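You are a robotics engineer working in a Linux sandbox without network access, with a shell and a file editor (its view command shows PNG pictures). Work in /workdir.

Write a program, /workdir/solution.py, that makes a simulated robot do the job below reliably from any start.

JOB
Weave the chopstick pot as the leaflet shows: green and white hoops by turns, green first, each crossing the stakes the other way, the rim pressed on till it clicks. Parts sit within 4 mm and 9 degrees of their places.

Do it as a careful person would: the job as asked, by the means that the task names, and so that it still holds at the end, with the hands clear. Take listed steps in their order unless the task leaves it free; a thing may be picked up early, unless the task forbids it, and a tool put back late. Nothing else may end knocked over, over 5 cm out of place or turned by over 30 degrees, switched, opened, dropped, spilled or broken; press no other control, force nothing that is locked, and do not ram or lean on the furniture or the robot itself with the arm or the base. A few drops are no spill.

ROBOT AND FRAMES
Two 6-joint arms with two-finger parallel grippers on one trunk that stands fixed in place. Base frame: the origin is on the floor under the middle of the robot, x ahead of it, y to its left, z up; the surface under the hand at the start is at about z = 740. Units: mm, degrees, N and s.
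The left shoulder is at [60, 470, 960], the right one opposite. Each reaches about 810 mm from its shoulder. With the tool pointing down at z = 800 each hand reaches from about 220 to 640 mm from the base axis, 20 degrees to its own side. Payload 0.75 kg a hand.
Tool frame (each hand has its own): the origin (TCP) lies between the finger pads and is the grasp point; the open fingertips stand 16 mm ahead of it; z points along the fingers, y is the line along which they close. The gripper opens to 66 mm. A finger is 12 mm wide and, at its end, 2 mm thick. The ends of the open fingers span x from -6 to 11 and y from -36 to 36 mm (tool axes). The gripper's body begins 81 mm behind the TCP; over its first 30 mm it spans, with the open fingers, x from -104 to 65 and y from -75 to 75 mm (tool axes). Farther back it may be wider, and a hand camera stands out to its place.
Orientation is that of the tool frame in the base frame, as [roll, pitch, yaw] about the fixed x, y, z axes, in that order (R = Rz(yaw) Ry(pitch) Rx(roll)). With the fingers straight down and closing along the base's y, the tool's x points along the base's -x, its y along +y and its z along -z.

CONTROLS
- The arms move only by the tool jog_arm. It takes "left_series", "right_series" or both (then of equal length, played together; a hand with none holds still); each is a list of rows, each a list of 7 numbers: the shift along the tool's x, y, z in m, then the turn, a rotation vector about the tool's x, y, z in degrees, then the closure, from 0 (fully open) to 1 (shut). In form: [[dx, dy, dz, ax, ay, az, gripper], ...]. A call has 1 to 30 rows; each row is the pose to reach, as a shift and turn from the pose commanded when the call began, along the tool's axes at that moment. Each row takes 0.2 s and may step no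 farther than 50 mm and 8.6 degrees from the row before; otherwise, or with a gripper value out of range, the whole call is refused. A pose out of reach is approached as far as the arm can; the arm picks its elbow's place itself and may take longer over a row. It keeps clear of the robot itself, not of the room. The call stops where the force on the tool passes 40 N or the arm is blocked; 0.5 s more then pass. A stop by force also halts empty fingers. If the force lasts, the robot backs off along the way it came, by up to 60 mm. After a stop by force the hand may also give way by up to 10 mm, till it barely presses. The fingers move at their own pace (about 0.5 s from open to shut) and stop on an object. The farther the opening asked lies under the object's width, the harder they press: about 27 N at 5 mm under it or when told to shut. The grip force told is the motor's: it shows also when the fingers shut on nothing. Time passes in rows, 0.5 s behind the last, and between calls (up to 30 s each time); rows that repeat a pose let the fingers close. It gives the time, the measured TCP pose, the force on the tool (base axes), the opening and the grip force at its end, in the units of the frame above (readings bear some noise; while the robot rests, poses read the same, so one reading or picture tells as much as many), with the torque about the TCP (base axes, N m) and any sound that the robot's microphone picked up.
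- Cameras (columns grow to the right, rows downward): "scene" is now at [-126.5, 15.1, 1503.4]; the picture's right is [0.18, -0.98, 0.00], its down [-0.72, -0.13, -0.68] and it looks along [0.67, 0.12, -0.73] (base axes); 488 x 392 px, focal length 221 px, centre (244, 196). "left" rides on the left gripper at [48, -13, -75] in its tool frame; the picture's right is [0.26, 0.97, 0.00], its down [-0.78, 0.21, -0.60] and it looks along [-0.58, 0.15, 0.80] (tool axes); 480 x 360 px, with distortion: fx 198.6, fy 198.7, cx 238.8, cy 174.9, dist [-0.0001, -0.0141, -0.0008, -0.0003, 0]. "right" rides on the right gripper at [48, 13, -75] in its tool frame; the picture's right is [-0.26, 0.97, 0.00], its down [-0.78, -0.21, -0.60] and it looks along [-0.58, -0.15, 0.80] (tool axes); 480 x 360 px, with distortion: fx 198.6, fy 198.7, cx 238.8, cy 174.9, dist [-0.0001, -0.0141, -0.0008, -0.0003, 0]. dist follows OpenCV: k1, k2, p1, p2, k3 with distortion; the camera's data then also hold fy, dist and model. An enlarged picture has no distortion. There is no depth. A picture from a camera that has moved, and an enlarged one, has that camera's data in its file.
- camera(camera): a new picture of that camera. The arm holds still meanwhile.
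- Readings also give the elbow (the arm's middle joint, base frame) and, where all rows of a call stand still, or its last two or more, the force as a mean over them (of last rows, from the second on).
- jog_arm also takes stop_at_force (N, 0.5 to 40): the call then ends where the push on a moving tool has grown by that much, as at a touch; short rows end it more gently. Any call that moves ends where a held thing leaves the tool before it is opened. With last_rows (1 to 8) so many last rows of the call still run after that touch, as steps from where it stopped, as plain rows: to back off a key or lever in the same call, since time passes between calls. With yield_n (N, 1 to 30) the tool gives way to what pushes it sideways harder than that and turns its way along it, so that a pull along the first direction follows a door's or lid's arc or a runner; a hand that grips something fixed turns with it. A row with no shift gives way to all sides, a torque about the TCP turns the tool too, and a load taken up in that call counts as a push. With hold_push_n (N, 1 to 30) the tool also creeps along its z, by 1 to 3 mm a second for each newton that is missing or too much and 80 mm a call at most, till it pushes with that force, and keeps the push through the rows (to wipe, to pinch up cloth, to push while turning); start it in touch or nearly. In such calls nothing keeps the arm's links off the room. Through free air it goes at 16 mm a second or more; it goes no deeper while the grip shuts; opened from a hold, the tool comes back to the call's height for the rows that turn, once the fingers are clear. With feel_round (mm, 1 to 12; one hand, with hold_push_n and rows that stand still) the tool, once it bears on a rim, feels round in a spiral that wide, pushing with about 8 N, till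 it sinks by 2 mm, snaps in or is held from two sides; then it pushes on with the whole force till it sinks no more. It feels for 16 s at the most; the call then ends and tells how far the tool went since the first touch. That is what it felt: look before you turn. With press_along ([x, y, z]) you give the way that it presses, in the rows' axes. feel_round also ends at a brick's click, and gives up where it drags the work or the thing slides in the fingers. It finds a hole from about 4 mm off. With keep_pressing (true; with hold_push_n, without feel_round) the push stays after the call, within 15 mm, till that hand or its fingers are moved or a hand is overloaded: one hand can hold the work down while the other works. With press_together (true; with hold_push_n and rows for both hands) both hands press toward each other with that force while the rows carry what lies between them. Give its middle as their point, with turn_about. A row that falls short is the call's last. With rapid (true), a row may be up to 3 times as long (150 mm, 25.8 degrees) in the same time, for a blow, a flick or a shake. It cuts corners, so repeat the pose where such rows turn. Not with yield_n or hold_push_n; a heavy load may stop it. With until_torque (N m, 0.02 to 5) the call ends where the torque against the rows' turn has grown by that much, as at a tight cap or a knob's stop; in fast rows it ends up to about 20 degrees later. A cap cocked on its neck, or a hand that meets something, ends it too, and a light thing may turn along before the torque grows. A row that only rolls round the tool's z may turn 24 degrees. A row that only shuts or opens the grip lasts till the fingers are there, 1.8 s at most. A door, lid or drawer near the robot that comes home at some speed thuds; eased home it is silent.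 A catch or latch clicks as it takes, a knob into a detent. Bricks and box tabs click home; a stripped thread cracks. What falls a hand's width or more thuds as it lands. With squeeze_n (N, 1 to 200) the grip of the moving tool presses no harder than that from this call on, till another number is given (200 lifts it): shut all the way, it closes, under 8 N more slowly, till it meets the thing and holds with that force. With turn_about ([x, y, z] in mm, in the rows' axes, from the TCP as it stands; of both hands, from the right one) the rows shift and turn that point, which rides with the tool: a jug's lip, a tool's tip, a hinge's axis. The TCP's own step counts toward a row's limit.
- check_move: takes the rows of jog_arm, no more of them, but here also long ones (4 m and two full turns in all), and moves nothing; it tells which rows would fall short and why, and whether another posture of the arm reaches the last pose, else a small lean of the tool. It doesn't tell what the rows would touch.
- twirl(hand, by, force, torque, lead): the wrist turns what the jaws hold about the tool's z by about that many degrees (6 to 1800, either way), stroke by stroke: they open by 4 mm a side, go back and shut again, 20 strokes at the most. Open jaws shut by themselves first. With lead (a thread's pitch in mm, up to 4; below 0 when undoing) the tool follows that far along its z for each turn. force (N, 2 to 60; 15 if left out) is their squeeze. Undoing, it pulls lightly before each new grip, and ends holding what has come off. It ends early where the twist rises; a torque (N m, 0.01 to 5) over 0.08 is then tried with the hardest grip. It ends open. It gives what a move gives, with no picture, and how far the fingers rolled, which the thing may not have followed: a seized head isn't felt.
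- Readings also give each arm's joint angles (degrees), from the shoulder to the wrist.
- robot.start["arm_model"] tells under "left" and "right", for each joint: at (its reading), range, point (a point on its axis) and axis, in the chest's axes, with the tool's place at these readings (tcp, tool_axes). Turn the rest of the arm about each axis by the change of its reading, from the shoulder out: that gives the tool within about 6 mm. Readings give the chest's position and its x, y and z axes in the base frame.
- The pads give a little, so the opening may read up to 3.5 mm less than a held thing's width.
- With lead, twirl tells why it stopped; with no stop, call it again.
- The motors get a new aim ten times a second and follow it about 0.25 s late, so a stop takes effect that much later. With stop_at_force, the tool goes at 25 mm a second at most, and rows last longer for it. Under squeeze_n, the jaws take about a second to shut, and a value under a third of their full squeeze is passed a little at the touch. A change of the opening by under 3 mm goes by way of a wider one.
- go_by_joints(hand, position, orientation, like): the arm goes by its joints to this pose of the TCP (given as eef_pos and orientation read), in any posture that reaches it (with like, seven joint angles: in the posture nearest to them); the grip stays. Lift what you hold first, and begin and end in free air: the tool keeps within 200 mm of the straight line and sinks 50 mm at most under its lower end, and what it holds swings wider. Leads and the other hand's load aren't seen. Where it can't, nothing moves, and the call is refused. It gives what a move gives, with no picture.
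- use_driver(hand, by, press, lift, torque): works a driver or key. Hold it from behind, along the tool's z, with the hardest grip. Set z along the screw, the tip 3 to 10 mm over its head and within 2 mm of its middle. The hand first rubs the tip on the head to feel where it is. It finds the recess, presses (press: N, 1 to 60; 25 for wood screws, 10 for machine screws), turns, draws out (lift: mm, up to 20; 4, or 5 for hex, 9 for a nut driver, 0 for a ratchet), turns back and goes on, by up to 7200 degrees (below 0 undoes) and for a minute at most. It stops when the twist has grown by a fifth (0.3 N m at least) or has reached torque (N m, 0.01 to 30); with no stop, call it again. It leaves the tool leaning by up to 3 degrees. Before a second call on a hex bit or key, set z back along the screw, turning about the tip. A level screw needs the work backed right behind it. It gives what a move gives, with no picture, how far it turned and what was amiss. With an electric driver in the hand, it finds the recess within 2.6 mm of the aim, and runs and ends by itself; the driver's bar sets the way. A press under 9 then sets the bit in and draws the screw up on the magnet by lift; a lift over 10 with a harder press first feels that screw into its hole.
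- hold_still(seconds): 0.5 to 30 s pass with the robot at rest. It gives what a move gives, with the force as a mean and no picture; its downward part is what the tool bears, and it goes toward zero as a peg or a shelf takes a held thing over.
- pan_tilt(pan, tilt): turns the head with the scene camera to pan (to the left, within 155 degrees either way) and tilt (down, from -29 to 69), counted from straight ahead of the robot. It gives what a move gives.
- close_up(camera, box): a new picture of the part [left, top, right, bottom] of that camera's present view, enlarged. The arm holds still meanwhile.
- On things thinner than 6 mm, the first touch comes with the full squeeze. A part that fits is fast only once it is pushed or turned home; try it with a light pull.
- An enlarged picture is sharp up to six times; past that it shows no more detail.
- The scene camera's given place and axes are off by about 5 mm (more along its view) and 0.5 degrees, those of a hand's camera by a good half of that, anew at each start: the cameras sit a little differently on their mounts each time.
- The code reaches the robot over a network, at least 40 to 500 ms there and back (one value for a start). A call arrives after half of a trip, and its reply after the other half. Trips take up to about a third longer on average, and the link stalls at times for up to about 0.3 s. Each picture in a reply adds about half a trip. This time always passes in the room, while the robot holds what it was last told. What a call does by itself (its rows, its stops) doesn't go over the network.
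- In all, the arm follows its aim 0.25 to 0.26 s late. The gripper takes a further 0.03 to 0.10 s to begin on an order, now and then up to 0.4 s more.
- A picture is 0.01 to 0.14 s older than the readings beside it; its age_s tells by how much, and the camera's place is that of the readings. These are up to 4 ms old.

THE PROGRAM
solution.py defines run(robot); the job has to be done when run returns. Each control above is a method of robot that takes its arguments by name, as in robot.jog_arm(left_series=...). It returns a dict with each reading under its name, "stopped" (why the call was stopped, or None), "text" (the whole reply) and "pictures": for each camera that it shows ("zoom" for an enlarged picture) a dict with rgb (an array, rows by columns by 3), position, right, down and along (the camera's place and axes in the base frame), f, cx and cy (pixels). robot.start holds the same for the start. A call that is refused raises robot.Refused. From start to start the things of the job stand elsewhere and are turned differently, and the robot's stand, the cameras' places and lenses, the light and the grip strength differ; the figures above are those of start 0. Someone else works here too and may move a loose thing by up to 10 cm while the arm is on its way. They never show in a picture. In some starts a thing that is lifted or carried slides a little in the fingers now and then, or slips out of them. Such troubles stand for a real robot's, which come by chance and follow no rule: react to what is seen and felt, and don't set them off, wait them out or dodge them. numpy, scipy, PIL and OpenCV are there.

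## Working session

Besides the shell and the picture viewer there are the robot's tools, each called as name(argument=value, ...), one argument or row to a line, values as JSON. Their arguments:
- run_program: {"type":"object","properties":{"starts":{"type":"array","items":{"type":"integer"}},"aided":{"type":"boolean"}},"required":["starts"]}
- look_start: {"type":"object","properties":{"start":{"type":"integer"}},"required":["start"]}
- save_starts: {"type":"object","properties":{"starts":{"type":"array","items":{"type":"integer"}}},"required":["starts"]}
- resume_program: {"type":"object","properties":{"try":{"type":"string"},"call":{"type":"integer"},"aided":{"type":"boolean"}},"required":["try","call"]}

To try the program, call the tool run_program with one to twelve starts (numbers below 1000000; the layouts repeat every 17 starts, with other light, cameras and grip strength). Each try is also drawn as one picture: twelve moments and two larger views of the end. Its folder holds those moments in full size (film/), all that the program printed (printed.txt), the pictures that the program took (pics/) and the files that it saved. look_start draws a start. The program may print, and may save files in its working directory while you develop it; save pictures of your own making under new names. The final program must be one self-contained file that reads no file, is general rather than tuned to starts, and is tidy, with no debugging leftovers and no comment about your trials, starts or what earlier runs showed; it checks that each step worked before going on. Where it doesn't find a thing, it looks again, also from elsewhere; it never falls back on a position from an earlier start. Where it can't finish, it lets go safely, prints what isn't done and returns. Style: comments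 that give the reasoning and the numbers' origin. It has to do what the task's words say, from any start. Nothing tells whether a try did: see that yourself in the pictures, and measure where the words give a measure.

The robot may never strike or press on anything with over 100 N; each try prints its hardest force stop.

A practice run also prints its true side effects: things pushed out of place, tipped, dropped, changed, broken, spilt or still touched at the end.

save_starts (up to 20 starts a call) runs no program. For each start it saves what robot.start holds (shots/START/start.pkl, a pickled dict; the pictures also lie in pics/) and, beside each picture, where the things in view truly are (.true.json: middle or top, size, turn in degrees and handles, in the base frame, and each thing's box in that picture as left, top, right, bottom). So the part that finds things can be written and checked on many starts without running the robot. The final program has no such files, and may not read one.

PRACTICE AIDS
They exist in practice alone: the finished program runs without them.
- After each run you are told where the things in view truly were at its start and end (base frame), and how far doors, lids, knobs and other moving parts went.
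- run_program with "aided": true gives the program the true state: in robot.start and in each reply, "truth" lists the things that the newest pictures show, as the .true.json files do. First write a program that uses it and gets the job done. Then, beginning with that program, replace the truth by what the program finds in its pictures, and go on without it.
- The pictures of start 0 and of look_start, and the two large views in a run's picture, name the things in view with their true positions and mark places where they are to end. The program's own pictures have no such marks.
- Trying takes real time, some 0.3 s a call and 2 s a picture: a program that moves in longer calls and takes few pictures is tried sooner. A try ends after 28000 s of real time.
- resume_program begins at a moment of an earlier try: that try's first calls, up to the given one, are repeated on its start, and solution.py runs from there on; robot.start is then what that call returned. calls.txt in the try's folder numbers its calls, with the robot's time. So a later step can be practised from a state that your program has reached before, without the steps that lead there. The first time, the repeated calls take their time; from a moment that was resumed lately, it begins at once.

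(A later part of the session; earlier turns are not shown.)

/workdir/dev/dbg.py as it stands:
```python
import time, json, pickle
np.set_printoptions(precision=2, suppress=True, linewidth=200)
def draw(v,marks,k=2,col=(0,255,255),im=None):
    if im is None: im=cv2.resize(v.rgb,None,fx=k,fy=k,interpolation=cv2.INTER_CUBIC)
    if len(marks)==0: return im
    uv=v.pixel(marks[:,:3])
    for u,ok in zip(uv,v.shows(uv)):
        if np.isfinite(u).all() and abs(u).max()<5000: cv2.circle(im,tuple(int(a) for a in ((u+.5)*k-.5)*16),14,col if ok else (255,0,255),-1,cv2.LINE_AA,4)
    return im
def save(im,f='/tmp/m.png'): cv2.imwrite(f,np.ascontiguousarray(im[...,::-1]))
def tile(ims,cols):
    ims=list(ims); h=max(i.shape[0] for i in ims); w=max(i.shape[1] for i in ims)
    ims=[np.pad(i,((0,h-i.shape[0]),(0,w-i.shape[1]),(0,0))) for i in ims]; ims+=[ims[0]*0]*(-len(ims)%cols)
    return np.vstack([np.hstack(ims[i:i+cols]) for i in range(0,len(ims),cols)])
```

View /workdir/runs/024_start27/film.png

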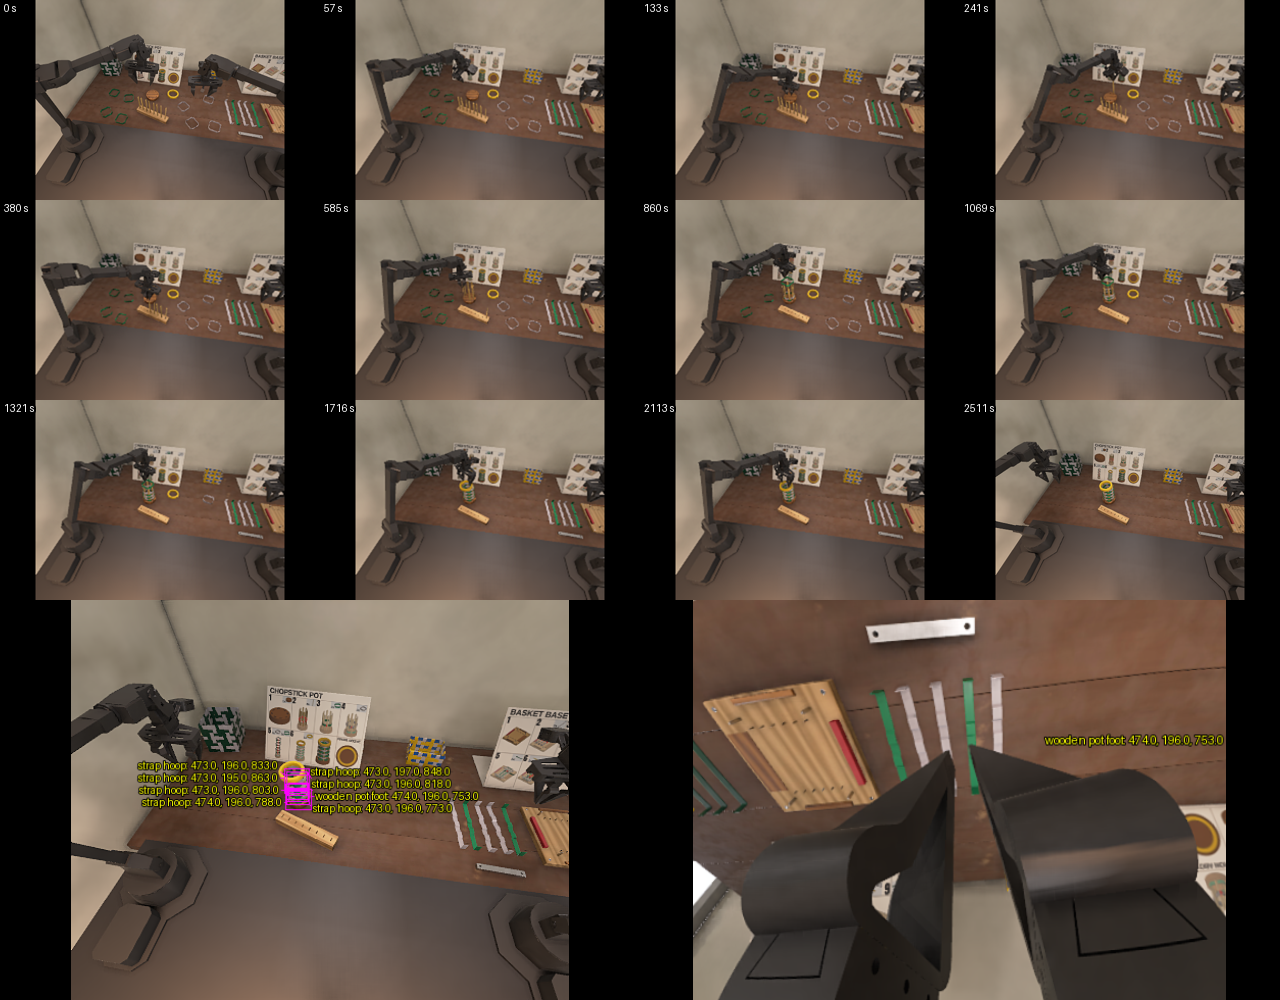

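```bash
cd /workdir && python3 dev/show.py 024_start27 "(t=='rim' and c in (829,841,861) ) or (t=='rim' and c>1310) or (t=='see' and c in (780,821)) or (t=='held' and c in (825,))" 3 1.3 0; sed -n '/^  61 /,/^ 136 /p' runs/024_start27/log.txt | grep -vE " trim|see left|poised" | cut -c1-150
```

```text
7
  61   153   lifted 1.7
  61   153 --- step
  61   153 plant 7 0
  67   165     held stake [-0.62  1.3  -0.05 -0.34  0.17  0.13] 0.91 1.5
  78   184    sunk [ 0.84 -0.24  3.03] aimed [-0.35  0.55] drift [ 0.67 -0.44] [-11.    9.1   6.9]
  80   184     held stake [-0.42  1.35 -0.08  0.3  -0.22  1.02] 0.91 1.5
  80   184    blocked [2.04 1.55 3.08] landed [1.94 0.99]
  83   188     held stake [-0.49  1.73 -0.08 -1.32 -0.53  0.24] 0.95 1.5
  91   202    sunk [ 1.23 -1.39  2.04] aimed [-1.67  0.48] drift [1.48 0.  ] [-15.9   9.8   3.6]
  93   202     held stake [ 0.13 -0.39 -0.    0.45  0.65  0.08] 0.95 1.5
  93   202    blocked [ 0.44 -0.06  2.16] landed [ 0.34 -0.39]
  96   206     held stake [-0.14  0.39 -0.02 -0.11 -0.35 -0.03] 0.94 1.5
 104   220    sunk [ 0.16 -1.36  3.  ] aimed [-2.    0.07] drift [ 1.75 -0.43] [-5.6  4.4  9.4]
 106   220     held stake [-0.04  0.18 -0.02 -0.1   0.18  0.16] 0.94 1.5
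 106   220    blocked [-0.24 -1.32  2.98] landed [-0.36 -1.82]
 109   224     held stake [-0.   -0.09  0.02 -0.43 -0.28 -0.58] 0.96 1.5
 113   230    sunk [ 0.74 -0.5   2.02] aimed [-1.58  0.8 ] drift [ 1.69 -1.16] [-4.6  2.9 10.3]
 115   230     held stake [ 0.22 -0.59 -0.01  0.67  0.34  0.32] 0.92 1.5
 115   230    blocked [0.93 0.68 2.04] landed [0.85 0.35]
 118   233     held stake [-0.04  0.   -0.01 -0.39 -0.28 -0.39] 0.95 1.5
 128   251    sunk [-2.    1.15 -4.63] aimed [-2.41  1.1 ] drift [ 2.06 -0.8 ] [-5.9  4.6  1.8]
 129   254    in [  0.39  -0.13 -14.66] [ 2.9 -3.2  7.9]
 130   256    pressed 10 [ -2.46   2.09 -19.13] [-12.    8.1   4.4]
 131   258    pressed 18 [ -2.64   2.33 -19.5 ] [-0.5  0.7 17.2]
 135   261     top [-0.85  0.64  3.07  0.14 -0.15 -0.8 ] 0.94
 135   261 --- step
 135   261 take stake 6 lean 0.0 10 [-40.94  25.4   92.67  -0.54  62.25 -25.74]
 139   271     top [ 4.96 -0.7  -1.67 -1.03  1.26 -2.03] 0.99
 142   277   at [ 0.01 -0.52 -1.74 -0.04  0.01  0.06]
 144   280   lifted 1.5
 144   280 --- step
 144   280 plant 6 180
 149   289     held stake [-0.4   2.01 -0.02 -0.02 -0.06 -0.67] 0.98 1.5
 160   308    sunk [-1.68  0.88 -5.76] aimed [-2.21  0.82] drift [ 2.06 -0.8 ] [-3.3  3.   3.2]
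 161   311    in [  1.57  -0.52 -20.14] [ 1.9 -1.4  5.1]
 162   313    pressed 10 [  1.76  -0.62 -21.54] [ 4.8 -4.  14.2]
 163   315    pressed 18 [  1.98  -1.1  -21.74] [13.  -8.9 24.9]
 167   318     top [-0.72 -1.81 -2.6   0.38 -1.14 -2.02] 0.79
 167   318 --- step
 167   318 take stake 5 lean 0.0 10 [-44.65  27.64  89.29  -0.66  63.56 -29.25]
 170   324     top [-3.25 -0.85  0.23  0.15 -1.35 -0.83] 1.0
 173   331   at [0.84 0.91 1.12 0.06 0.   0.14]
 175   334   lifted 1.3
 175   334 --- step
 175   334 plant 0 0
 180   344     held stake [-0.43  0.53  0.02  0.04 -0.11 -1.03] 0.87 1.3
 190   360    sunk [-1.85  0.42 -6.44] aimed [-2.15  0.62] drift [ 2.06 -0.8 ] [-14.9   8.9  -1.6]
 191   363    in [ -0.47   0.76 -19.69] [ 4.7 -3.8  5.6]
 192   365    pressed 10 [ -1.19   0.88 -20.9 ] [15.4 -8.5 16.6]
 193   367    pressed 18 [ -2.32   1.53 -21.31] [ 1.4 -2.3 19.2]
 197   370     top [-1.45  0.25  0.12  0.24 -0.51 -1.9 ] 0.99
 197   370 --- step
 197   370 take stake 4 lean 0.0 10 [-47.87  29.8   86.17  -0.64  64.48 -32.22]
 200   377     top [ 6.   -0.95  0.14 -0.78  1.82 -1.08] 0.99
 204   386   at [ 0.35  1.05 -0.56  0.06 -0.17 -0.01]
 206   389   lifted 1.5
 206   389 --- step
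 206   389 plant 5 180
 211   398     held stake [-0.19  1.61  0.01  0.64 -0.04 -0.55] 0.96 1.5
 220   413    sunk [-0.83  0.62 -5.18] aimed [-1.54  0.96] drift [ 2.06 -0.8 ] [-2.6  1.8  3. ]
 221   416    in [  1.19  -0.87 -18.53] [ 3.  -1.8  5.2]
 222   418    pressed 10 [ -0.1   -0.03 -22.11] [-7.6  5.9  8. ]
 223   420    pressed 18 [  0.67  -0.83 -22.44] [ 1.6 -2.  19.8]
 227   423     top [-0.4  -2.54  3.05  0.23 -0.85 -0.58] 0.82
 227   423 --- step
 227   423 take stake 3 lean 0.0 10 [-51.26  32.54  81.81  -0.77  65.78 -35.38]
 230   428     top [-5.79 -1.04  0.24  0.11 -2.46 -1.04] 0.92
 234   437   at [ 1.27  0.74 -3.59  0.07  0.01  0.09]
 236   440   lifted 1.5
 236   440 --- step
 236   440 plant 1 0
 241   448     held stake [-0.11  0.38  0.03  0.54  0.25 -1.13] 0.95 1.5
 253   469    sunk [-1.71  0.36 -6.72] aimed [-2.34  0.91] drift [ 2.06 -0.8 ] [-13.2   7.9  -1.5]
 254   472    in [  0.14  -0.14 -17.45] [ 2.4 -2.6  7.8]
 255   474    pressed 10 [ -2.73   1.01 -21.52] [-1.2  0.4 10.8]
 256   476    pressed 18 [ -3.4    1.78 -22.84] [ 8.9 -5.5 21.7]
 260   479     top [-0.27  0.36  0.32 -0.09 -0.07 -1.37] 1.0
 260   479 --- step
 260   479 take stake 2 lean 0.0 10 [-53.91  35.34  77.45  -1.05  67.39 -37.42]
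 263   484     top [-0.74 -0.8   0.37  0.11 -0.24 -1.14] 0.98
 266   490   at [ 0.98  0.86 -1.42  0.14 -0.13  0.21]
 268   494   lifted 1.7
 268   494 --- step
 268   494 plant 4 180
 273   503     held stake [-0.14  0.9   0.04  0.34 -0.02 -1.11] 0.99 1.7
 288   530    sunk [-1.11  0.09 -4.58] aimed [-1.49  0.33] drift [ 2.06 -0.8 ] [ 3.7 -2.5  5.3]
 289   532    in [ -0.35  -0.09 -18.4 ] [ 3.9 -1.8  5.5]
 290   534    pressed 10 [ -1.63   0.85 -21.96] [10.9 -8.9 16. ]
 291   536    pressed 18 [ -2.7    1.84 -22.16] [ 5.1 -2.9 21.1]
 295   540     top [ 1.05 -1.87  3.26  0.91  0.36 -1.67] 0.82
 295   540 --- step
 295   540 take stake 1 lean 0.0 10 [-57.02  39.06  71.16  -0.99  70.02 -40.86]
 298   546     top [-0.62 -0.54  0.41 -0.17 -0.17 -1.1 ] 1.0
 301   552   at [ 0.11 -0.04  2.21  0.12  0.02 -0.19]
 303   556   lifted 1.4
 303   556 --- step
 303   556 plant 2 0
 308   564     held stake [-0.79  3.04 -0.03 -0.08 -0.14 -0.22] 0.95 1.4
 317   579    sunk [-2.07  0.74 -6.57] aimed [-1.77  1.24] drift [ 2.06 -0.8 ] [-9.5  5.5  0.5]
 318   581    in [  1.55  -0.83 -18.46] [ 2.3 -1.7  7.5]
 319   583    pressed 10 [  0.51  -0.05 -20.95] [0.9 0.1 9.5]
 320   585    pressed 18 [  0.47  -0.46 -21.25] [ 9.7 -5.7 21.6]
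 324   588     top [ 0.12  0.47  0.64  0.11  0.02 -2.17] 1.0
 324   588 --- step
 324   588 take stake 0 lean 0.0 10 [-59.35  42.72  65.01  -1.37  72.54 -43.09]
 327   593     top [-5.96 -1.6  -2.69  0.18 -2.45 -1.81] 0.97
 331   602   at [-1.54 -0.52  0.95 -0.04  0.05  0.03]
 333   605   lifted 1.6
 333   605 --- step
 333   605 plant 3 180
 339   617     held stake [ 0.14 -0.36 -0.    0.34  0.18 -0.22] 0.85 1.6
 357   648    sunk [-1.53  0.84 -5.04] aimed [-1.9   0.17] drift [ 2.06 -0.8 ] [-2.2  2.9  3.5]
 358   651    in [ -0.35   0.45 -19.38] [ 1.8 -2.6  5.7]
 359   653    pressed 10 [ -2.16   1.55 -23.38] [ 2.9 -0.6  9.9]
 360   655    pressed 18 [ -1.35   1.74 -23.74] [10.1 -6.8 22.5]
 364   658     top [ 2.18 -3.13  2.99  0.25  0.4  -0.29] 0.85
 364   658 --- step
 364   658   options [np.float64(2.0), np.float64(1.0), np.float64(1.0), np.float64(3.0)]
 364   658 take green hoop left False lean 0.0 [ 8.28 50.19 79.55 -1.17 50.8  11.41]
 373   680   at [-0.97  0.23 -0.31 -0.23 -0.29  0.06]
 376   684     held green hoop [-1.27  1.3   0.48 -0.    0.5  -0.02] 0.98 0.4
 376   684 --- step
 376   684 weave 0 green hoop 0 [-28.87  45.83  54.7   -1.1   79.92  -7.07] side [ 21.07 -33.96   8.21]
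 380   695     held green hoop [ 0.05  0.19 -0.48 -1.17  0.25  0.09] 0.8 0.4
 400   741    down [-0.34  0.68 -5.72  0.47  0.52 -0.12] [-17.1   8.4  -2.9]
 402   741     held green hoop [-0.04 -0.02 -0.04  0.35  0.29 -0.22] 0.8 0.4
 402   741    seen [-0.36  0.47 -5.24  0.83  0.76 -0.15] -5.99 -4.5
 403   746    deep [ -0.53   0.8  -12.42   1.31   1.25  -0.16] [-13.8   7.7  -1.8]
 404   748   !! left None ['heard: thud'] {'heard': 'thud'}
 405   750 --- step
 406   750     hoop 1 [-0.01  1.13  0.01  0.15  0.49 -0.09] 0.93
 406   750 --- step
 406   750   options [np.float64(47.0), np.float64(74.0), np.float64(inf), np.float64(inf)]
 406   750 take white hoop left False lean 15.0 [-51.22  74.84  31.16   0.05  59.51  -6.39]
 414   769   at [1.81 0.37 2.62 0.01 0.21 0.02]
 416   772   at [ 2.39 -1.49  1.66  0.03  0.4   0.1 ]
 418   775   at [ 0.71 -0.07  0.6  -0.04 -0.1  -0.17]
 421   778     held white hoop [-0.47  0.27  0.47 -0.87  1.1  -1.05] 0.74 0.5
 421   778 --- step
 421   778 weave 1 white hoop 315 [-24.79  36.42  71.36 -13.05  62.4   51.73] side [-14.36 -34.25  13.71]
 425   790     held white hoop [ 0.09 -0.09 -0.33  0.4  -0.14  0.28] 0.7 0.4
 439   821    down [ 1.16 -0.41 -2.04  0.03  0.03  0.13] [ 1.9 -0.7  4.8]
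 441   821     held white hoop [ 0.04 -0.03 -0.14  0.08 -0.32  0.23] 0.68 0.4
 441   821    seen [ 0.68 -0.15 -2.82  0.08 -0.22  0.43] -2.97 -2.67
 442   828    deep [-0.93 -0.32 -9.65  0.02  0.6   0.41] [-1.   1.9  3.9]
 443   829   !! left None ['heard: thud'] {'heard': 'thud'}
 444   831 --- step
 445   831     hoop 2 [ 0.6  -1.23  1.38  0.4  -0.05  4.21] 0.74
 445   831 --- step
 445   831   options [np.float64(2.0), np.float64(1.0), np.float64(3.0)]
 445   831 take green hoop left False lean 0.0 [-18.83  25.   130.98  -1.27  24.72 -17.71]
 451   848   at [ 0.41  0.65 -0.44  0.11 -0.18 -0.08]
 454   851     held green hoop [-0.9   0.88  0.65 -0.59  0.55  0.7 ] 0.97 0.6
 454   851 --- step
 454   851 weave 2 green hoop 360 [-29.15  46.73  53.02  -0.63  80.96  -6.6 ] side [ 21.89 -34.02   7.91]
 458   863     held green hoop [ 0.13  0.04 -0.22 -0.42  0.45  0.13] 0.85 0.6
 466   882    down [-0.21 -1.12 -1.6  -0.17 -0.01  0.04] [-12.5   6.9   1.7]
 468   882     held green hoop [ 0.05  0.12  0.08 -0.3   0.59 -0.1 ] 0.85 0.6
 468   882    seen [ 0.15 -1.3  -2.05 -0.31  0.55 -0.04] -2.45 -1.64
 469   888    down [-0.11 -1.53 -5.79 -0.04  0.82 -0.02] [-15.6   9.1   1. ]
 471   888     held green hoop [ 0.13 -0.19  0.54  3.33  2.34 -0.3 ] 0.74 0.5
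 471   888    seen [ 0.34 -1.59 -5.96  3.36  3.13 -0.53] -8.95 -2.87
 473   894     held green hoop [ 0.01 -0.08  0.18  0.51 -0.32  0.03] 0.8 0.5
 483   917    down [-0.14  0.02 -3.69  0.29  0.28 -0.2 ] [-3.2  3.1  1.4]
 485   917     held green hoop [ 0.01  0.04 -0.14 -0.08  0.03 -0.03] 0.76 0.5
 485   917    seen [-0.17  0.36 -6.04  0.06  0.23 -0.22] -6.19 -5.89
 486   922    deep [ -0.92   1.25 -11.84   0.66   0.7   -0.18] [-12.5   7.2  -1.4]
 488   925 --- step
 489   925     hoop 3 [ 1.75 -0.44 -0.11 -0.12  0.68 -1.89] 0.83
 489   925 --- step
 489   925   options [np.float64(74.0), np.float64(128.0), np.float64(inf), np.float64(78.0), np.float64(84.0), np.float64(88.0), np.float64(97.0), np
 489   925 take white hoop right True lean 0.0 [46.91 42.1  94.8   5.49 43.18  5.33]
 492   943     see right white hoop [ 328.4  -152.79  755.26   -1.84   -0.08   77.55] moved [-9.24 10.61  3.74 -1.83  1.1   0.59] 0.74 [-2.33 -0.55  1
 494   945     see right white hoop [ 328.21 -150.95  754.65   -0.98    0.18   76.65] moved [-1.29  0.83  0.14  1.28 -0.38 -0.01] 0.77 [-1.82 -0.26  1
 497   952   at [-0.92  0.32 -0.24  0.09 -0.02  0.03]
 500   955     held white hoop [-0.07 -0.   -0.99 -0.31  0.46 -0.26] 0.79 0.2
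 500   955 --- step
 500   955 lay down [405.    40.   754.3    0.     0.    37.66]
 504   969   down [-0.53 -1.03 -2.8  -0.05  0.07  0.36] [-4.7 -8.  10.1]
 507   973     see right white hoop [408.51  38.65 754.61  -0.39   0.17  36.46] moved [ 0.75 -0.79  2.62 -0.22  0.35 -0.7 ] 0.74 [-1.31 -0.26  1.27 -5
 507   973 --- step
 507   973   options [np.float64(128.0), np.float64(inf), np.float64(12.0)]
 507   973 take white hoop left False lean 0.0 [-48.96  59.71  60.58  -1.69  60.01 -38.45]
 517   999   at [-0.22 -1.16  0.09  0.05 -0.2  -0.09]
 520  1002     held white hoop [-0.42  0.5  -0.53  1.7   0.59  0.38] 0.79 0.4
 520  1002 --- step
 520  1002 weave 3 white hoop 315 [-28.4   44.82  56.05  -3.28  78.85  45.13] side [-13.79 -34.05   9.62]
 524  1015     held white hoop [ 0.04 -0.09 -0.38  0.04  0.15 -0.18] 0.73 0.4
 532  1034    down [-1.04 -0.02 -4.64 -0.01  0.32 -0.03] [-17.6  10.   -2.7]
 534  1034     held white hoop [-0.04  0.05  0.24  0.14 -0.39  0.11] 0.77 0.4
 534  1034    seen [-0.83  0.28 -3.43  0.06 -0.    0.11] -3.47 -3.39
 535  1039    deep [-1.09  0.1  -9.07  0.08  0.51  0.1 ] [ 3.7 -1.2  6.2]
 537  1043 --- step
 538  1043     hoop 4 [ 0.63  0.38  1.61  0.2  -0.68 -0.17] 0.66
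 538  1043 --- step
 538  1043   options [np.float64(2.0), np.float64(3.0)]
 538  1043 take green hoop left False lean 0.0 [-12.3   40.14 100.17  -1.03  40.2  -28.7 ]
 544  1058   at [-0.13  0.36 -0.79  0.13 -0.28  0.19]
 547  1062     held green hoop [-0.75  0.85  0.17 -0.78  0.32 -0.07] 0.86 0.4
 547  1062 --- step
 547  1062 weave 4 green hoop 360 [-29.51  39.97  64.64  -0.53  76.19  -1.85] side [-13.22 -34.06   8.05]
 551  1072     held green hoop [ 0.23 -0.17 -1.42  0.88  1.49 -0.04] 0.85 0.4
 556  1084    down [ 0.43 -0.53 -6.41  0.22  0.25 -0.11] [-5.5  3.6  0. ]
 558  1084     held green hoop [-0.03  0.01  0.06  0.17 -0.02  0.05] 0.83 0.4
 558  1084    seen [ 0.3  -0.73 -6.68  0.55  0.24  0.29] -7.05 -6.31
 559  1090    deep [ -0.55  -0.19 -12.76   1.06   0.72   0.3 ] [-6.4  4.4  1.4]
 561  1093 --- step
 562  1093     hoop 5 [ 0.3  -1.87 -0.52 -0.05 -0.24 -0.14] 0.71
 562  1093 --- step
 562  1093   options [np.float64(128.0), np.float64(inf), np.float64(132.0), np.float64(156.0), np.float64(138.0), np.float64(157.0), np.float64(49.0)
 562  1093 take white hoop right True lean 0.0 [38.65 63.97 51.21  5.75 65.29 -7.38]
 566  1111 TROUBLE the white hoop is not where it was
 566  1111 --- step
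 568  1118 rise right [-0.    1.77 -0.43  0.02  0.07  0.01]
 568  1118 --- step
 574  1129 TROUBLE the white hoop is nowhere near its old place
 574  1129 --- step
 576  1131 rise right [-0.03  0.13  0.75  0.04 -0.2  -0.16]
 576  1131 --- step
 586  1157     see right white hoop [ 545.52 -306.18  758.33    0.83    0.86   18.03] moved False 0.95 [-1.61  0.06  1.2  -5.46 -1.35  4.81]
 588  1162     see right white hoop [ 316.16 -305.12  756.58    1.94   -0.44   20.26] moved False 0.94 [-1.3  -0.56  1.82 -5.63 -1.47  5.08]
 588  1162 --- step
 588  1162   options [np.float64(inf), np.float64(inf), np.float64(52.0), np.float64(85.0), np.float64(114.0), np.float64(111.0)]
 588  1162 take white hoop right True lean 0.0 [ 26.21  30.77 118.52   5.63  30.92  -0.42]
 590  1171     see right white hoop [ 310.16 -297.37  754.48   -0.93   -0.74   22.72] moved [ 0.38  9.76 -2.34 -1.84 -0.49  1.08] 0.77 [-2.08 -1.2   2
 592  1173     see right white hoop [ 311.22 -296.98  754.87   -1.04   -0.84   22.28] moved [-1.48 -0.07  2.52  0.04 -0.2   0.2 ] 0.78 [-2.01 -0.52  1
 594  1177   at [-0.89  1.04  0.29  0.13  0.04  0.12]
 597  1180     held white hoop [ 0.39 -0.47  0.74 -1.1   0.39  0.12] 0.89 0.1
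 597  1180 --- step
 597  1180 lay down [405.    40.   754.3    0.     0.   -23.96]
 601  1196   down [-0.85 -0.33 -4.24  0.09 -0.14  0.44] [-11.6 -18.8   8.6]
 604  1200     see right white hoop [409.71  35.   754.62  -0.63  -0.58 -25.9 ] moved [ 0.28 -2.27  3.38 -0.6  -1.3  -2.3 ] 0.77 [-1.99 -0.15  1.21 -5
 604  1200 --- step
 604  1200   options [np.float64(inf), np.float64(13.0)]
 604  1200 take white hoop left False lean 0.0 [-55.03  68.25  43.    -1.55  68.14  17.78]
 618  1233   at [ 0.97 -0.54  1.88  0.12  0.51  0.14]
 620  1236   at [ 1.31  0.16  2.97  0.22  0.29 -0.24]
 622  1238   at [-2.91 -0.08 -2.59  0.02 -0.99  0.22]
< truncated lines 240-270 >
...oop right True lean 0.0 [16.03 58.65 61.78  5.02 59.99 -7.8 ]
 691  1383     see right white hoop [ 544.77 -292.15  754.72   -0.91   -0.44   20.08] moved [ 7.31 14.1  -5.   -1.88 -0.01  0.39] 0.76 [-2.22 -0.85  1
 693  1386     see right white hoop [ 543.31 -292.69  754.82   -0.97   -0.64   20.32] moved [-1.46  0.78  1.15 -0.19 -0.29  0.19] 0.81 [-2.34 -0.66  1
 698  1396   at [-0.01 -0.23  1.84 -0.1  -0.1  -0.17]
 700  1399   at [ 0.67 -0.66  0.55 -0.08  0.1  -0.15]
 703  1402     held white hoop [ 0.05 -0.38  0.42 -0.96  0.17  0.11] 0.84 0.4
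 703  1402 --- step
 703  1402 lay down [405.    40.   754.3    0.     0.   -23.97]
 707  1417   down [-0.57 -0.93 -3.77 -0.13  0.26  0.17] [-13.1 -20.1   7.9]
 710  1420     see right white hoop [411.52  37.9  754.56  -0.64  -0.52 -24.1 ] moved [ 1.12  1.73  3.12 -0.66 -1.31 -0.61] 0.84 [-2.06 -0.17  1.23 -4
 710  1420 --- step
 710  1420   options [np.float64(13.0)]
 710  1420 take white hoop left False lean 0.0 [-54.54  68.25  43.24  -2.06  68.64  17.39]
 722  1449   at [ 0.1   0.31  1.38 -0.12 -0.15  0.05]
 725  1452     held white hoop [-0.04 -0.16 -0.64 -1.29  1.18  0.27] 0.9 0.4
 725  1452 --- step
 725  1452 weave 7 white hoop 315 [-37.32  42.71  59.13  -1.45  79.44  35.94] side [20.23 33.94 11.02]
 729  1462     held white hoop [ 0.    0.   -0.43 -0.57  0.41  0.03] 0.81 0.4
 742  1488    down [-0.66  0.93 -3.61  0.02  0.32 -0.04] [-3.5  2.1  3.1]
 744  1488     held white hoop [-0.01  0.01 -0.05  0.04 -0.03 -0.03] 0.82 0.4
 744  1488    seen [-1.02  0.86 -4.43  0.01  0.37 -0.28] -4.68 -4.18
 745  1494    deep [ -1.9    1.5  -11.99   0.25   1.25  -0.27] [-8.7  5.9  0.9]
 747  1497 --- step
 748  1497     hoop 8 [-1.71  1.06  0.39 -0.8   0.88  0.85] 0.74
 748  1497 --- step
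 748  1497   options [np.float64(inf), np.float64(100.0), np.float64(113.0), np.float64(110.0), np.float64(113.0)]
 748  1497 take rim left True lean 22.0 [-44.51  74.8   33.28  18.49  59.56 -60.38]
 756  1516   at [ 0.13  0.71  1.41 -0.19  0.12  0.04]
 759  1519     held rim [-3.82 -0.77 -0.63 -0.69  0.12 -3.24] 0.86 12.7
 759  1519 --- step
 759  1519 lay down [360.   355.   754.     0.     0.   -53.94]
 763  1536   down [-3.97  1.46  0.54  0.14 -0.86  0.15] [-2.1  0.9  4.7]
 766  1540 --- step
 766  1540   options [np.float64(1.0)]
 766  1540 take rim left False lean 0.0 [-13.15  33.02 115.81  -3.14  31.52  -8.86]
 775  1560   at [ 3.48  0.76  1.   -0.01  0.08 -0.15]
 778  1563     held rim [ 1.    1.33 -5.85  1.43  0.7   2.36] 0.91 11.5
 778  1563 --- step
 778  1563 weave 8 rim 630 [-27.66  42.22  59.96  -3.44  78.21  -4.12] side [  4.81 -37.91  11.85]
 782  1572     held rim [ 0.32  0.18  0.92  0.46  1.34 -3.63] 0.86 11.5
 793  1595    down [ 0.41 -0.66 -1.86  0.08 -0.11  0.7 ] [-6.1  1.3  0.8]
 794  1595     held rim [-0.    0.34 -0.76 -1.65 -0.41 -0.97] 0.83 11.5
 794  1595    seen [-0.03 -0.29 -2.55 -1.55 -0.55 -0.18] -3.57 -1.51
 795  1597    down [ 0.05 -0.02 -5.15 -1.66 -0.33  0.03] [-12.9   7.9   0.6]
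 796  1597     held rim [-0.38  0.09 -1.73 -1.25 -2.36 -5.26] 0.8 11.5
 796  1597    seen [-0.23  0.08 -6.94 -2.88 -2.72 -5.17] -9.53 -4.28
 798  1601     held rim [ 0.1  -0.5   0.02  2.16 -0.21 -0.24] 0.83 11.5
 822  1648    down [-0.15 -0.13 -3.51 -0.31  0.17  0.06] [-4.7  1.5  1.5]
 823  1648     held rim [-0.06  0.03  0.48  0.9   0.39 -0.21] 0.85 11.5
 823  1648    seen [ 0.26 -0.33 -2.99  0.62  0.64 -0.14] -3.58 -2.39
 824  1651    down [-1.49 -1.39 -7.71 -0.02  1.29 -0.24] [-13.8   7.5  -2.2]
 825  1651     held rim [ 0.08 -0.1   0.29  0.65  0.41 -4.04] 0.88 11.5
 825  1651    seen [-1.07 -1.33 -7.33  0.62  1.7  -4.19] -8.46 -6.19
 825  1651    deep [-1.07 -1.33 -7.33  0.62  1.7  -4.19] [-13.8   7.5  -2.2]
 827  1656 --- step
 829  1658   rim [-2.66  3.71 -5.1  -0.19 -5.52 -0.  ] 0.77
 833  1666   press 10 0 [-1.    0.37 -1.16 -0.19 -0.51  0.34] [ 4.7 -3.  14.6] 
 835  1668   rim [-1.23 -1.9   3.36 -5.22 -8.63  0.03] 0.73
 839  1675   press 10 12 [ 0.66 -0.11  4.12 -0.09  0.58  0.2 ] [-4.2  3.2  8. ] 
 841  1677   rim [ 1.75  1.29 -2.86  0.89 -8.36  0.99] 0.74
 846  1688   press 10 -12 [-2.71  0.73 -1.82 -0.32 -0.92  0.19] [ 1.5 -0.6 12.7] 
 848  1690   rim [ 0.43 -0.41 -0.41  3.25 -5.75  4.01] 0.71
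 853  1700   press 16 0 [-0.1   2.45  1.81 -0.9  -0.22  0.15] [ 0.1  0.4 14. ] 
 855  1702   rim [-1.25  1.98  0.57  0.81 -3.23  0.03] 0.71
 859  1710   press 16 12 [ 0.41  3.01  3.   -0.37 -0.01  0.24] [10.  -6.7 20. ] 
 861  1712   rim [-0.28  0.36 -2.03  0.67 -5.54 -4.18] 0.75
 866  1722   press 16 -12 [-0.34  1.48 -0.51 -0.71 -0.62  0.15] [11.4 -7.  20.6] 
 868  1724   rim [ 0.39 -0.79  0.26  0.26 -1.55 -0.  ] 0.68
 872  1732   press 22 0 [-1.34  3.14  0.68 -0.59 -0.72  0.09] [ 9.5 -6.4 25.7] 
 874  1734   rim [ 0.23 -0.59 -0.19 -0.   -6.47  0.01] 0.7
 879  1744   press 22 12 [-0.06  1.7   0.73 -0.38  0.29  0.38] [-3.8  1.  17.2] 
 881  1746   rim [ 0.57  0.21  0.14  0.83 -5.56  0.72] 0.77
 887  1758   press 22 -12 [-0.81  1.52 -0.68 -0.41 -0.22  0.15] [ 1.8 -0.8 20. ] 
 888  1760 TROUBLE the rim has not clicked
 888  1760 --- step
 890  1764 rise left [-0.01  0.36  0.68 -0.   -0.14  0.1 ]
 890  1764 --- step
 892  1766   rim [-2.49  3.86 -6.49 -0.14 -2.89  3.99] 0.71
 896  1774   press 10 0 [-1.15  1.53 -0.2  -0.41 -0.43 -0.12] [ 3.7 -2.6 14.5] 
 898  1776   rim [-0.27  0.11  0.55  0.33 -5.79  4.  ] 0.71
 902  1784   press 10 12 [-0.82  1.28  1.42 -0.48 -0.32  0.31] [ 3.8 -1.9 12.8] 
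 904  1786   rim [ 0.92 -0.47 -0.56  1.28 -5.38  3.42] 0.77
 909  1796   press 10 -12 [-0.91  1.53 -0.73 -0.62 -0.32  0.14] [ 3.7 -3.9 14.2] 
 911  1798   rim [ 0.4  -0.4   0.17  0.81 -1.73 -0.  ] 0.69
 915  1806   press 16 0 [-0.7   1.41 -0.03 -0.4  -0.32  0.21] [14.  -7.6 19.5] 
 917  1808   rim [-1.13  0.42 -0.16  0.8  -6.48  0.  ] 0.71
 921  1816   press 16 12 [ 1.52  1.17  0.93 -0.68 -0.32  0.31] [12.  -7.3 19.4] 
 923  1818   rim [ 0.72  0.41 -0.28  1.79 -5.47 -3.29] 0.75
 927  1826   press 16 -12 [-0.17  1.17 -0.86 -0.51 -0.82  0.21] [ 7.5 -4.2 17.8] 
 929  1828   rim [ 0.07 -0.76  0.07  0.55 -2.12  0.  ] 0.66
 935  1840   press 22 0 [-0.13  3.24 -0.2  -0.39 -0.41  0.19] [ 4.7 -3.5 22.6] 
 937  1842   rim [-0.37  0.32 -2.01  0.89 -6.48 -3.99] 0.66
 942  1853   press 22 12 [-1.01  1.66 -0.96 -0.88 -0.72  0.35] [11.9 -5.5 26.6] 
 944  1854   rim [ 0.96 -0.25  2.01  1.51 -5.39 -4.28] 0.76
 948  1862   press 22 -12 [-1.53  0.74 -0.8  -0.51 -0.42  0.39] [ 2.1 -3.3 22.7] 
 949  1864 TROUBLE the rim has not clicked
 949  1864 --- step
 951  1868 rise left [-0.01  0.37  0.67 -0.   -0.14  0.09]
 951  1868 --- step
 953  1870   rim [-1.8   4.12 -6.83 -0.3  -2.86  0.01] 0.7
 957  1878   press 10 0 [-0.32  1.14 -0.32 -0.39 -0.71  0.38] [-2.8  0.9 11.9] 
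 959  1880   rim [ 0.27 -0.48  1.41  1.43 -3.95  0.06] 0.65
 963  1888   press 10 12 [ 0.14  0.44  1.66 -0.28 -0.12  0.2 ] [ 5.6 -3.5 14.6] 
 965  1890   rim [-0.01 -0.07 -1.18  1.9  -5.47 -0.54] 0.8
 970  1900   press 10 -12 [-0.17  0.62 -1.08 -0.31 -0.62  0.2 ] [-3.1  1.5 10.6] 
 972  1902   rim [-0.09 -0.17  0.15  0.73 -1.74 -0.02] 0.71
 976  1910   press 16 0 [-1.31  0.95 -0.33 -0.3  -0.52  0.02] [12.4 -8.5 20.5] 
 978  1912   rim [ 0.03  0.88 -1.02 -0.79 -6.51  0.  ] 0.75
 983  1922   press 16 12 [-1.21  2.01 -0.32 -0.59 -0.23 -0.06] [-2.6  3.4 15. ] 
 985  1924   rim [ 0.07 -0.51  0.86  1.61 -5.3   0.25] 0.76
 989  1932   press 16 -12 [-2.67  3.13 -1.08 -0.41 -0.62 -0.  ] [11.2 -7.9 21.3] 
 991  1934   rim [ 0.06 -0.59  0.2   0.57 -1.92 -0.  ] 0.68
 996  1944   press 22 0 [-0.34  0.43  0.16 -0.5  -0.13  0.11] [ 9.4 -6.  22.3] 
 998  1946   rim [-0.03  0.98 -0.52 -0.13 -5.89 -0.  ] 0.76
1002  1954   press 22 12 [-0.76  2.07  0.9  -0.87 -0.42  0.45] [ 2.7 -2.1 22.3] 
1004  1956   rim [ 0.3  -0.3   0.29  1.24 -5.34  4.7 ] 0.78
1009  1966   press 22 -12 [-1.84  1.67 -1.02 -0.41 -0.51  0.33] [ 3.9 -2.8 22.5] 
1010  1968 TROUBLE the rim has not clicked
1010  1968 --- step
1012  1971 rise left [ 0.    0.5   0.44  0.01 -0.04  0.01]
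1012  1971 --- step
1014  1974   rim [-1.16  3.82 -5.63  0.6  -2.95  0.02] 0.66
1018  1982   press 10 0 [-0.54  1.59  0.48 -0.29 -0.31  0.29] [ 4.8 -4.5 14.9] 
1020  1984   rim [-0.11  0.02  0.29  1.72 -3.31 -0.04] 0.71
1024  1992   press 10 12 [ 2.49  0.35  4.39 -0.18  0.37 -0.06] [ 2.5 -1.9 12.6] 
1026  1994   rim [-1.17  0.91 -0.73 -1.39 -2.4   4.06] 0.73
1031  2004   press 10 -12 [-0.82  0.02  1.64 -0.01 -0.02  0.08] [ 6.4 -3.5 14.5] 
1033  2006   rim [-0.57 -0.5  -0.32 -2.11 -0.06 -4.  ] 0.67
1037  2014   press 16 0 [-0.56 -0.19  2.69 -0.2  -0.03  0.06] [ 2.1 -0.2 14. ] 
1039  2016   rim [-0.92  0.79 -0.87 -3.68 -4.   -0.  ] 0.73
1043  2024   press 16 12 [-0.23  0.36  2.59 -0.08  0.27 -0.12] [ 4.2 -2.3 15.2] 
1045  2026   rim [ 0.47  0.33  0.91 -1.7  -3.48 -4.5 ] 0.76
1049  2034   press 16 -12 [-1.14  0.2   1.66 -0.11 -0.22  0.15] [-0.6  0.6 14.2] 
1051  2036   rim [ 0.22 -0.39  0.06 -2.18  0.25  4.01] 0.64
1056  2046   press 22 0 [ 1.29  0.18  2.98 -0.1  -0.04 -0.3 ] [12.1 -7.8 25. ] 
1058  2048   rim [-0.86  0.39 -0.82 -3.67 -4.01  4.02] 0.67
1062  2056   press 22 12 [ 0.37  0.97  2.98 -0.07 -0.42  0.02] [11.7 -6.6 25.9] 
1064  2058   rim [ 0.72  0.42  1.19 -1.45 -2.33  0.48] 0.75
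1069  2068   press 22 -12 [-0.91  2.13  2.18 -0.1  -0.11  0.08] [13.2 -8.5 25.6] 
1070  2071 TROUBLE the rim has not clicked
1070  2071 --- step
1072  2074 rise left [-0.    0.33  0.69  0.   -0.12  0.  ]
1072  2074 --- step
1074  2076   rim [-3.65  4.5  -5.8  -1.02 -1.98  0.01] 0.66
1080  2089   press 10 0 [ 0.84  1.51  3.07 -0.08 -0.11  0.23] [ 5.1 -3.6 12.3] 
1082  2091   rim [-0.38  1.43 -1.24 -3.74 -4.21 -4.01] 0.74
1086  2099   press 10 12 [ 0.29 -0.07  2.93  0.02 -0.12  0.06] [11.2 -6.6 15. ] 
1088  2101   rim [ 0.72  0.43  0.54 -2.52 -2.43  0.44] 0.8
1092  2109   press 10 -12 [-0.17 -0.29  1.42 -0.11 -0.63 -0.04] [-4.3  2.5  9.9] 
1094  2111   rim [-0.87 -1.85  0.07 -2.79 -3.17 -4.  ] 0.63
1098  2119   press 16 0 [ 0.12 -1.1   3.57  0.11 -0.02  0.08] [ 7.9 -5.1 16.7] 
1100  2121   rim [-0.17  1.67 -0.14 -3.23 -3.88  3.99] 0.75
1106  2133   press 16 12 [ 1.54 -0.89  3.56 -0.28 -0.23  0.06] [ 6.5 -4.8 19.6] 
1108  2135   rim [ 0.27  0.19  0.31 -1.48 -2.81  0.14] 0.76
1112  2144   press 16 -12 [ 0.02  0.27  1.84 -0.   -0.22  0.18] [ 8.2 -5.7 20.6] 
1114  2146   rim [-0.03 -2.08 -0.33 -2.29 -3.45  4.  ] 0.71
1118  2153   press 22 0 [0.26 1.48 2.49 0.01 0.19 0.15] [-2.5  1.5 18.2] 
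1120  2155   rim [-0.3   1.75 -0.32 -3.68 -3.92 -3.99] 0.74
1124  2163   press 22 12 [ 0.69  1.11  3.24 -0.28 -0.23 -0.26] [11.5 -6.7 24.6] 
1126  2165   rim [ 0.48  0.07  1.16 -1.09 -2.18  0.  ] 0.73
1131  2176   press 22 -12 [ 0.17  0.65  2.53 -0.21 -0.23 -0.03] [ 7.1 -3.6 23.3] 
1132  2178 TROUBLE the rim has not clicked
1132  2178 --- step
1134  2181 rise left [-0.02  0.13  1.1   0.   -0.43 -0.  ]
1134  2181 --- step
1136  2184   rim [-4.02  5.17 -6.18 -1.39 -2.2  -0.01] 0.67
1140  2191   press 10 0 [ 1.31 -0.19  2.98 -0.09 -0.03  0.04] [ 7.6 -2.6 13. ] 
1142  2193   rim [-0.65  0.7  -0.88 -3.71 -3.94  0.01] 0.68
1146  2202   press 10 12 [ 0.46  0.02  2.79 -0.07 -0.12  0.09] [ 0.3  0.5 10.3] 
1148  2204   rim [ 0.59  0.54  0.79 -1.54 -2.68 -0.05] 0.81
1156  2220   press 10 -12 [-0.68  1.02  2.14 -0.11 -0.73 -0.2 ] [ 9.5 -4.5 18.3] 
1158  2222   rim [-0.09 -1.28 -0.26 -1.17 -0.17 -0.  ] 0.69
1163  2233   press 16 0 [-0.66  0.45  2.88  0.   -0.43 -0.16] [ 8.  -6.  20.5] 
1165  2234   rim [-0.54  0.43 -0.63 -3.64 -4.34  0.01] 0.78
1169  2242   press 16 12 [ 1.27  0.01  3.19  0.12  0.17 -0.04] [ 9.1 -5.8 18.1] 
1171  2244   rim [ 0.73  0.19  0.8  -1.63 -2.61  0.09] 0.83
1175  2253   press 16 -12 [ 0.23  1.05  1.6  -0.11  0.08  0.02] [-4.6  2.6 13.5] 
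1177  2255   rim [-0.72 -0.56 -0.09 -2.41 -3.32  0.01] 0.64
1181  2263   press 22 0 [ 2.42 -0.49  3.02  0.1  -0.24 -0.4 ] [ 3.3 -1.6 20.7] 
1183  2265   rim [-0.04  1.34 -0.4  -3.99 -3.67 -0.01] 0.74
1188  2275   press 22 12 [1.14 0.09 3.27 0.03 0.08 0.13] [ 1.2 -1.3 19.3] 
1190  2277   rim [ 0.49  0.08  0.06 -2.31 -3.27 -0.01] 0.77
1194  2285   press 22 -12 [-0.23  0.37  1.36 -0.12 -0.13 -0.23] [12.1 -7.  23.6] 
1195  2287 TROUBLE the rim has not clicked
1195  2287 --- step
1197  2291 rise left [ 0.03  0.3   0.81 -0.   -0.2   0.14]
1197  2291 --- step
1199  2293   rim [-4.54  5.45 -5.99 -1.28 -2.13 -0.  ] 0.69
1204  2304   press 10 0 [ 0.3   0.58  2.89  0.01 -0.22  0.12] [ 7.8 -7.3 15.3] 
1206  2306   rim [-0.29  0.61 -1.19 -3.54 -3.97  0.  ] 0.73
1213  2320   press 10 12 [2.66 0.28 2.84 0.03 0.18 0.09] [ 1.5 -1.1 11.9] 
1215  2322   rim [ 0.58  0.63  0.77 -2.19 -2.91  4.32] 0.77
1220  2332   press 10 -12 [ 0.7  -0.08  2.08 -0.   -0.32  0.09] [13.4 -7.7 17.9] 
1222  2334   rim [-0.03 -1.53 -0.11 -1.21 -0.59  0.  ] 0.59
1226  2342   press 16 0 [ 0.83 -0.59  3.17  0.01 -0.42  0.14] [ 5.8 -3.3 16.1] 
1228  2344   rim [-0.28  0.59 -0.51 -3.13 -3.84  3.98] 0.75
1232  2352   press 16 12 [ 1.05 -0.25  3.01  0.02  0.27 -0.12] [ 3.4 -1.9 14.3] 
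1234  2354   rim [ 0.11  0.82  0.68 -2.24 -3.14  4.69] 0.78
1238  2362   press 16 -12 [-0.94  0.34  1.64  0.09  0.08  0.04] [-2.1  0.8 14.1] 
1240  2364   rim [-0.   -0.94 -0.46 -1.76 -0.38  3.99] 0.65
1246  2376   press 22 0 [-1.33  1.01  2.35 -0.2   0.07 -0.28] [10.1 -7.1 23.2] 
1248  2378   rim [-0.36  0.61  0.33 -3.95 -3.24  3.99] 0.68
1252  2386   press 22 12 [ 1.92  0.28  3.96 -0.07 -0.23 -0.08] [ 9.1 -4.7 21.2] 
1254  2388   rim [ 0.19  0.17  0.36 -1.3  -2.53 -0.  ] 0.75
1259  2398   press 22 -12 [ 0.91 -0.33  2.44 -0.31 -0.53  0.15] [15.6 -7.9 24. ] 
1260  2400 TROUBLE the rim has not clicked
1260  2400 --- step
1262  2404 rise left [ 0.01  0.34  0.76 -0.   -0.19  0.02]
1262  2404 --- step
1264  2406   rim [-4.65  5.54 -5.7  -0.75 -1.64  0.01] 0.69
1268  2414   press 10 0 [ 0.83  0.44  3.12 -0.1   0.47 -0.21] [ 7.9 -5.3 12.9] 
1270  2416   rim [-0.26  1.26  0.51 -1.2  -1.46  0.01] 0.68
1274  2424   press 10 12 [3.43 1.25 5.14 0.24 0.18 0.04] [-0.8  0.6 10.1] 
1276  2426   rim [-0.09  0.1  -1.96 -2.92 -3.49  0.07] 0.76
1280  2435   press 10 -12 [-0.72  1.    1.26 -0.01 -0.63 -0.15] [ 7.8 -4.5 17. ] 
1282  2436   rim [ 0.33 -0.63  1.06 -3.05  0.67  4.  ] 0.65
1286  2445   press 16 0 [ 0.9   0.88  3.29  0.11 -0.12 -0.13] [11.9 -8.3 21.3] 
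1288  2447   rim [-0.47  0.18 -0.95 -4.24 -3.88 -0.01] 0.75
1292  2455   press 16 12 [ 1.85 -0.58  3.    0.22  0.27 -0.12] [ 4.4 -2.9 17.5] 
1294  2457   rim [ 0.18  0.4   0.46 -2.15 -3.   -0.22] 0.78
1298  2465   press 16 -12 [ 0.13  1.47  2.11  0.1  -0.22  0.04] [10.8 -8.1 20.9] 
1300  2467   rim [ 0.36 -1.07  1.21 -1.32 -1.18 -0.01] 0.63
1304  2475   press 22 0 [-0.13 -0.31  3.99  0.01  0.19  0.32] [12.4 -8.5 25.9] 
1306  2477   rim [-0.83  0.73 -1.85 -3.57 -3.97  0.02] 0.73
1310  2485   press 22 12 [ 0.63  0.8   3.32 -0.07 -0.12  0.08] [ 7.7 -4.9 27.1] 
1312  2487   rim [ 0.62  0.01  0.35 -2.43 -3.32  0.34] 0.76
1319  2502   press 22 -12 [-0.54 -0.19  1.83 -0.2  -0.82  0.15] [10.9 -6.9 26.4] 
1320  2504 TROUBLE the rim has not clicked
1322  2507 rise left [-0.05  0.36  0.73  0.1  -0.2  -0.03]
```

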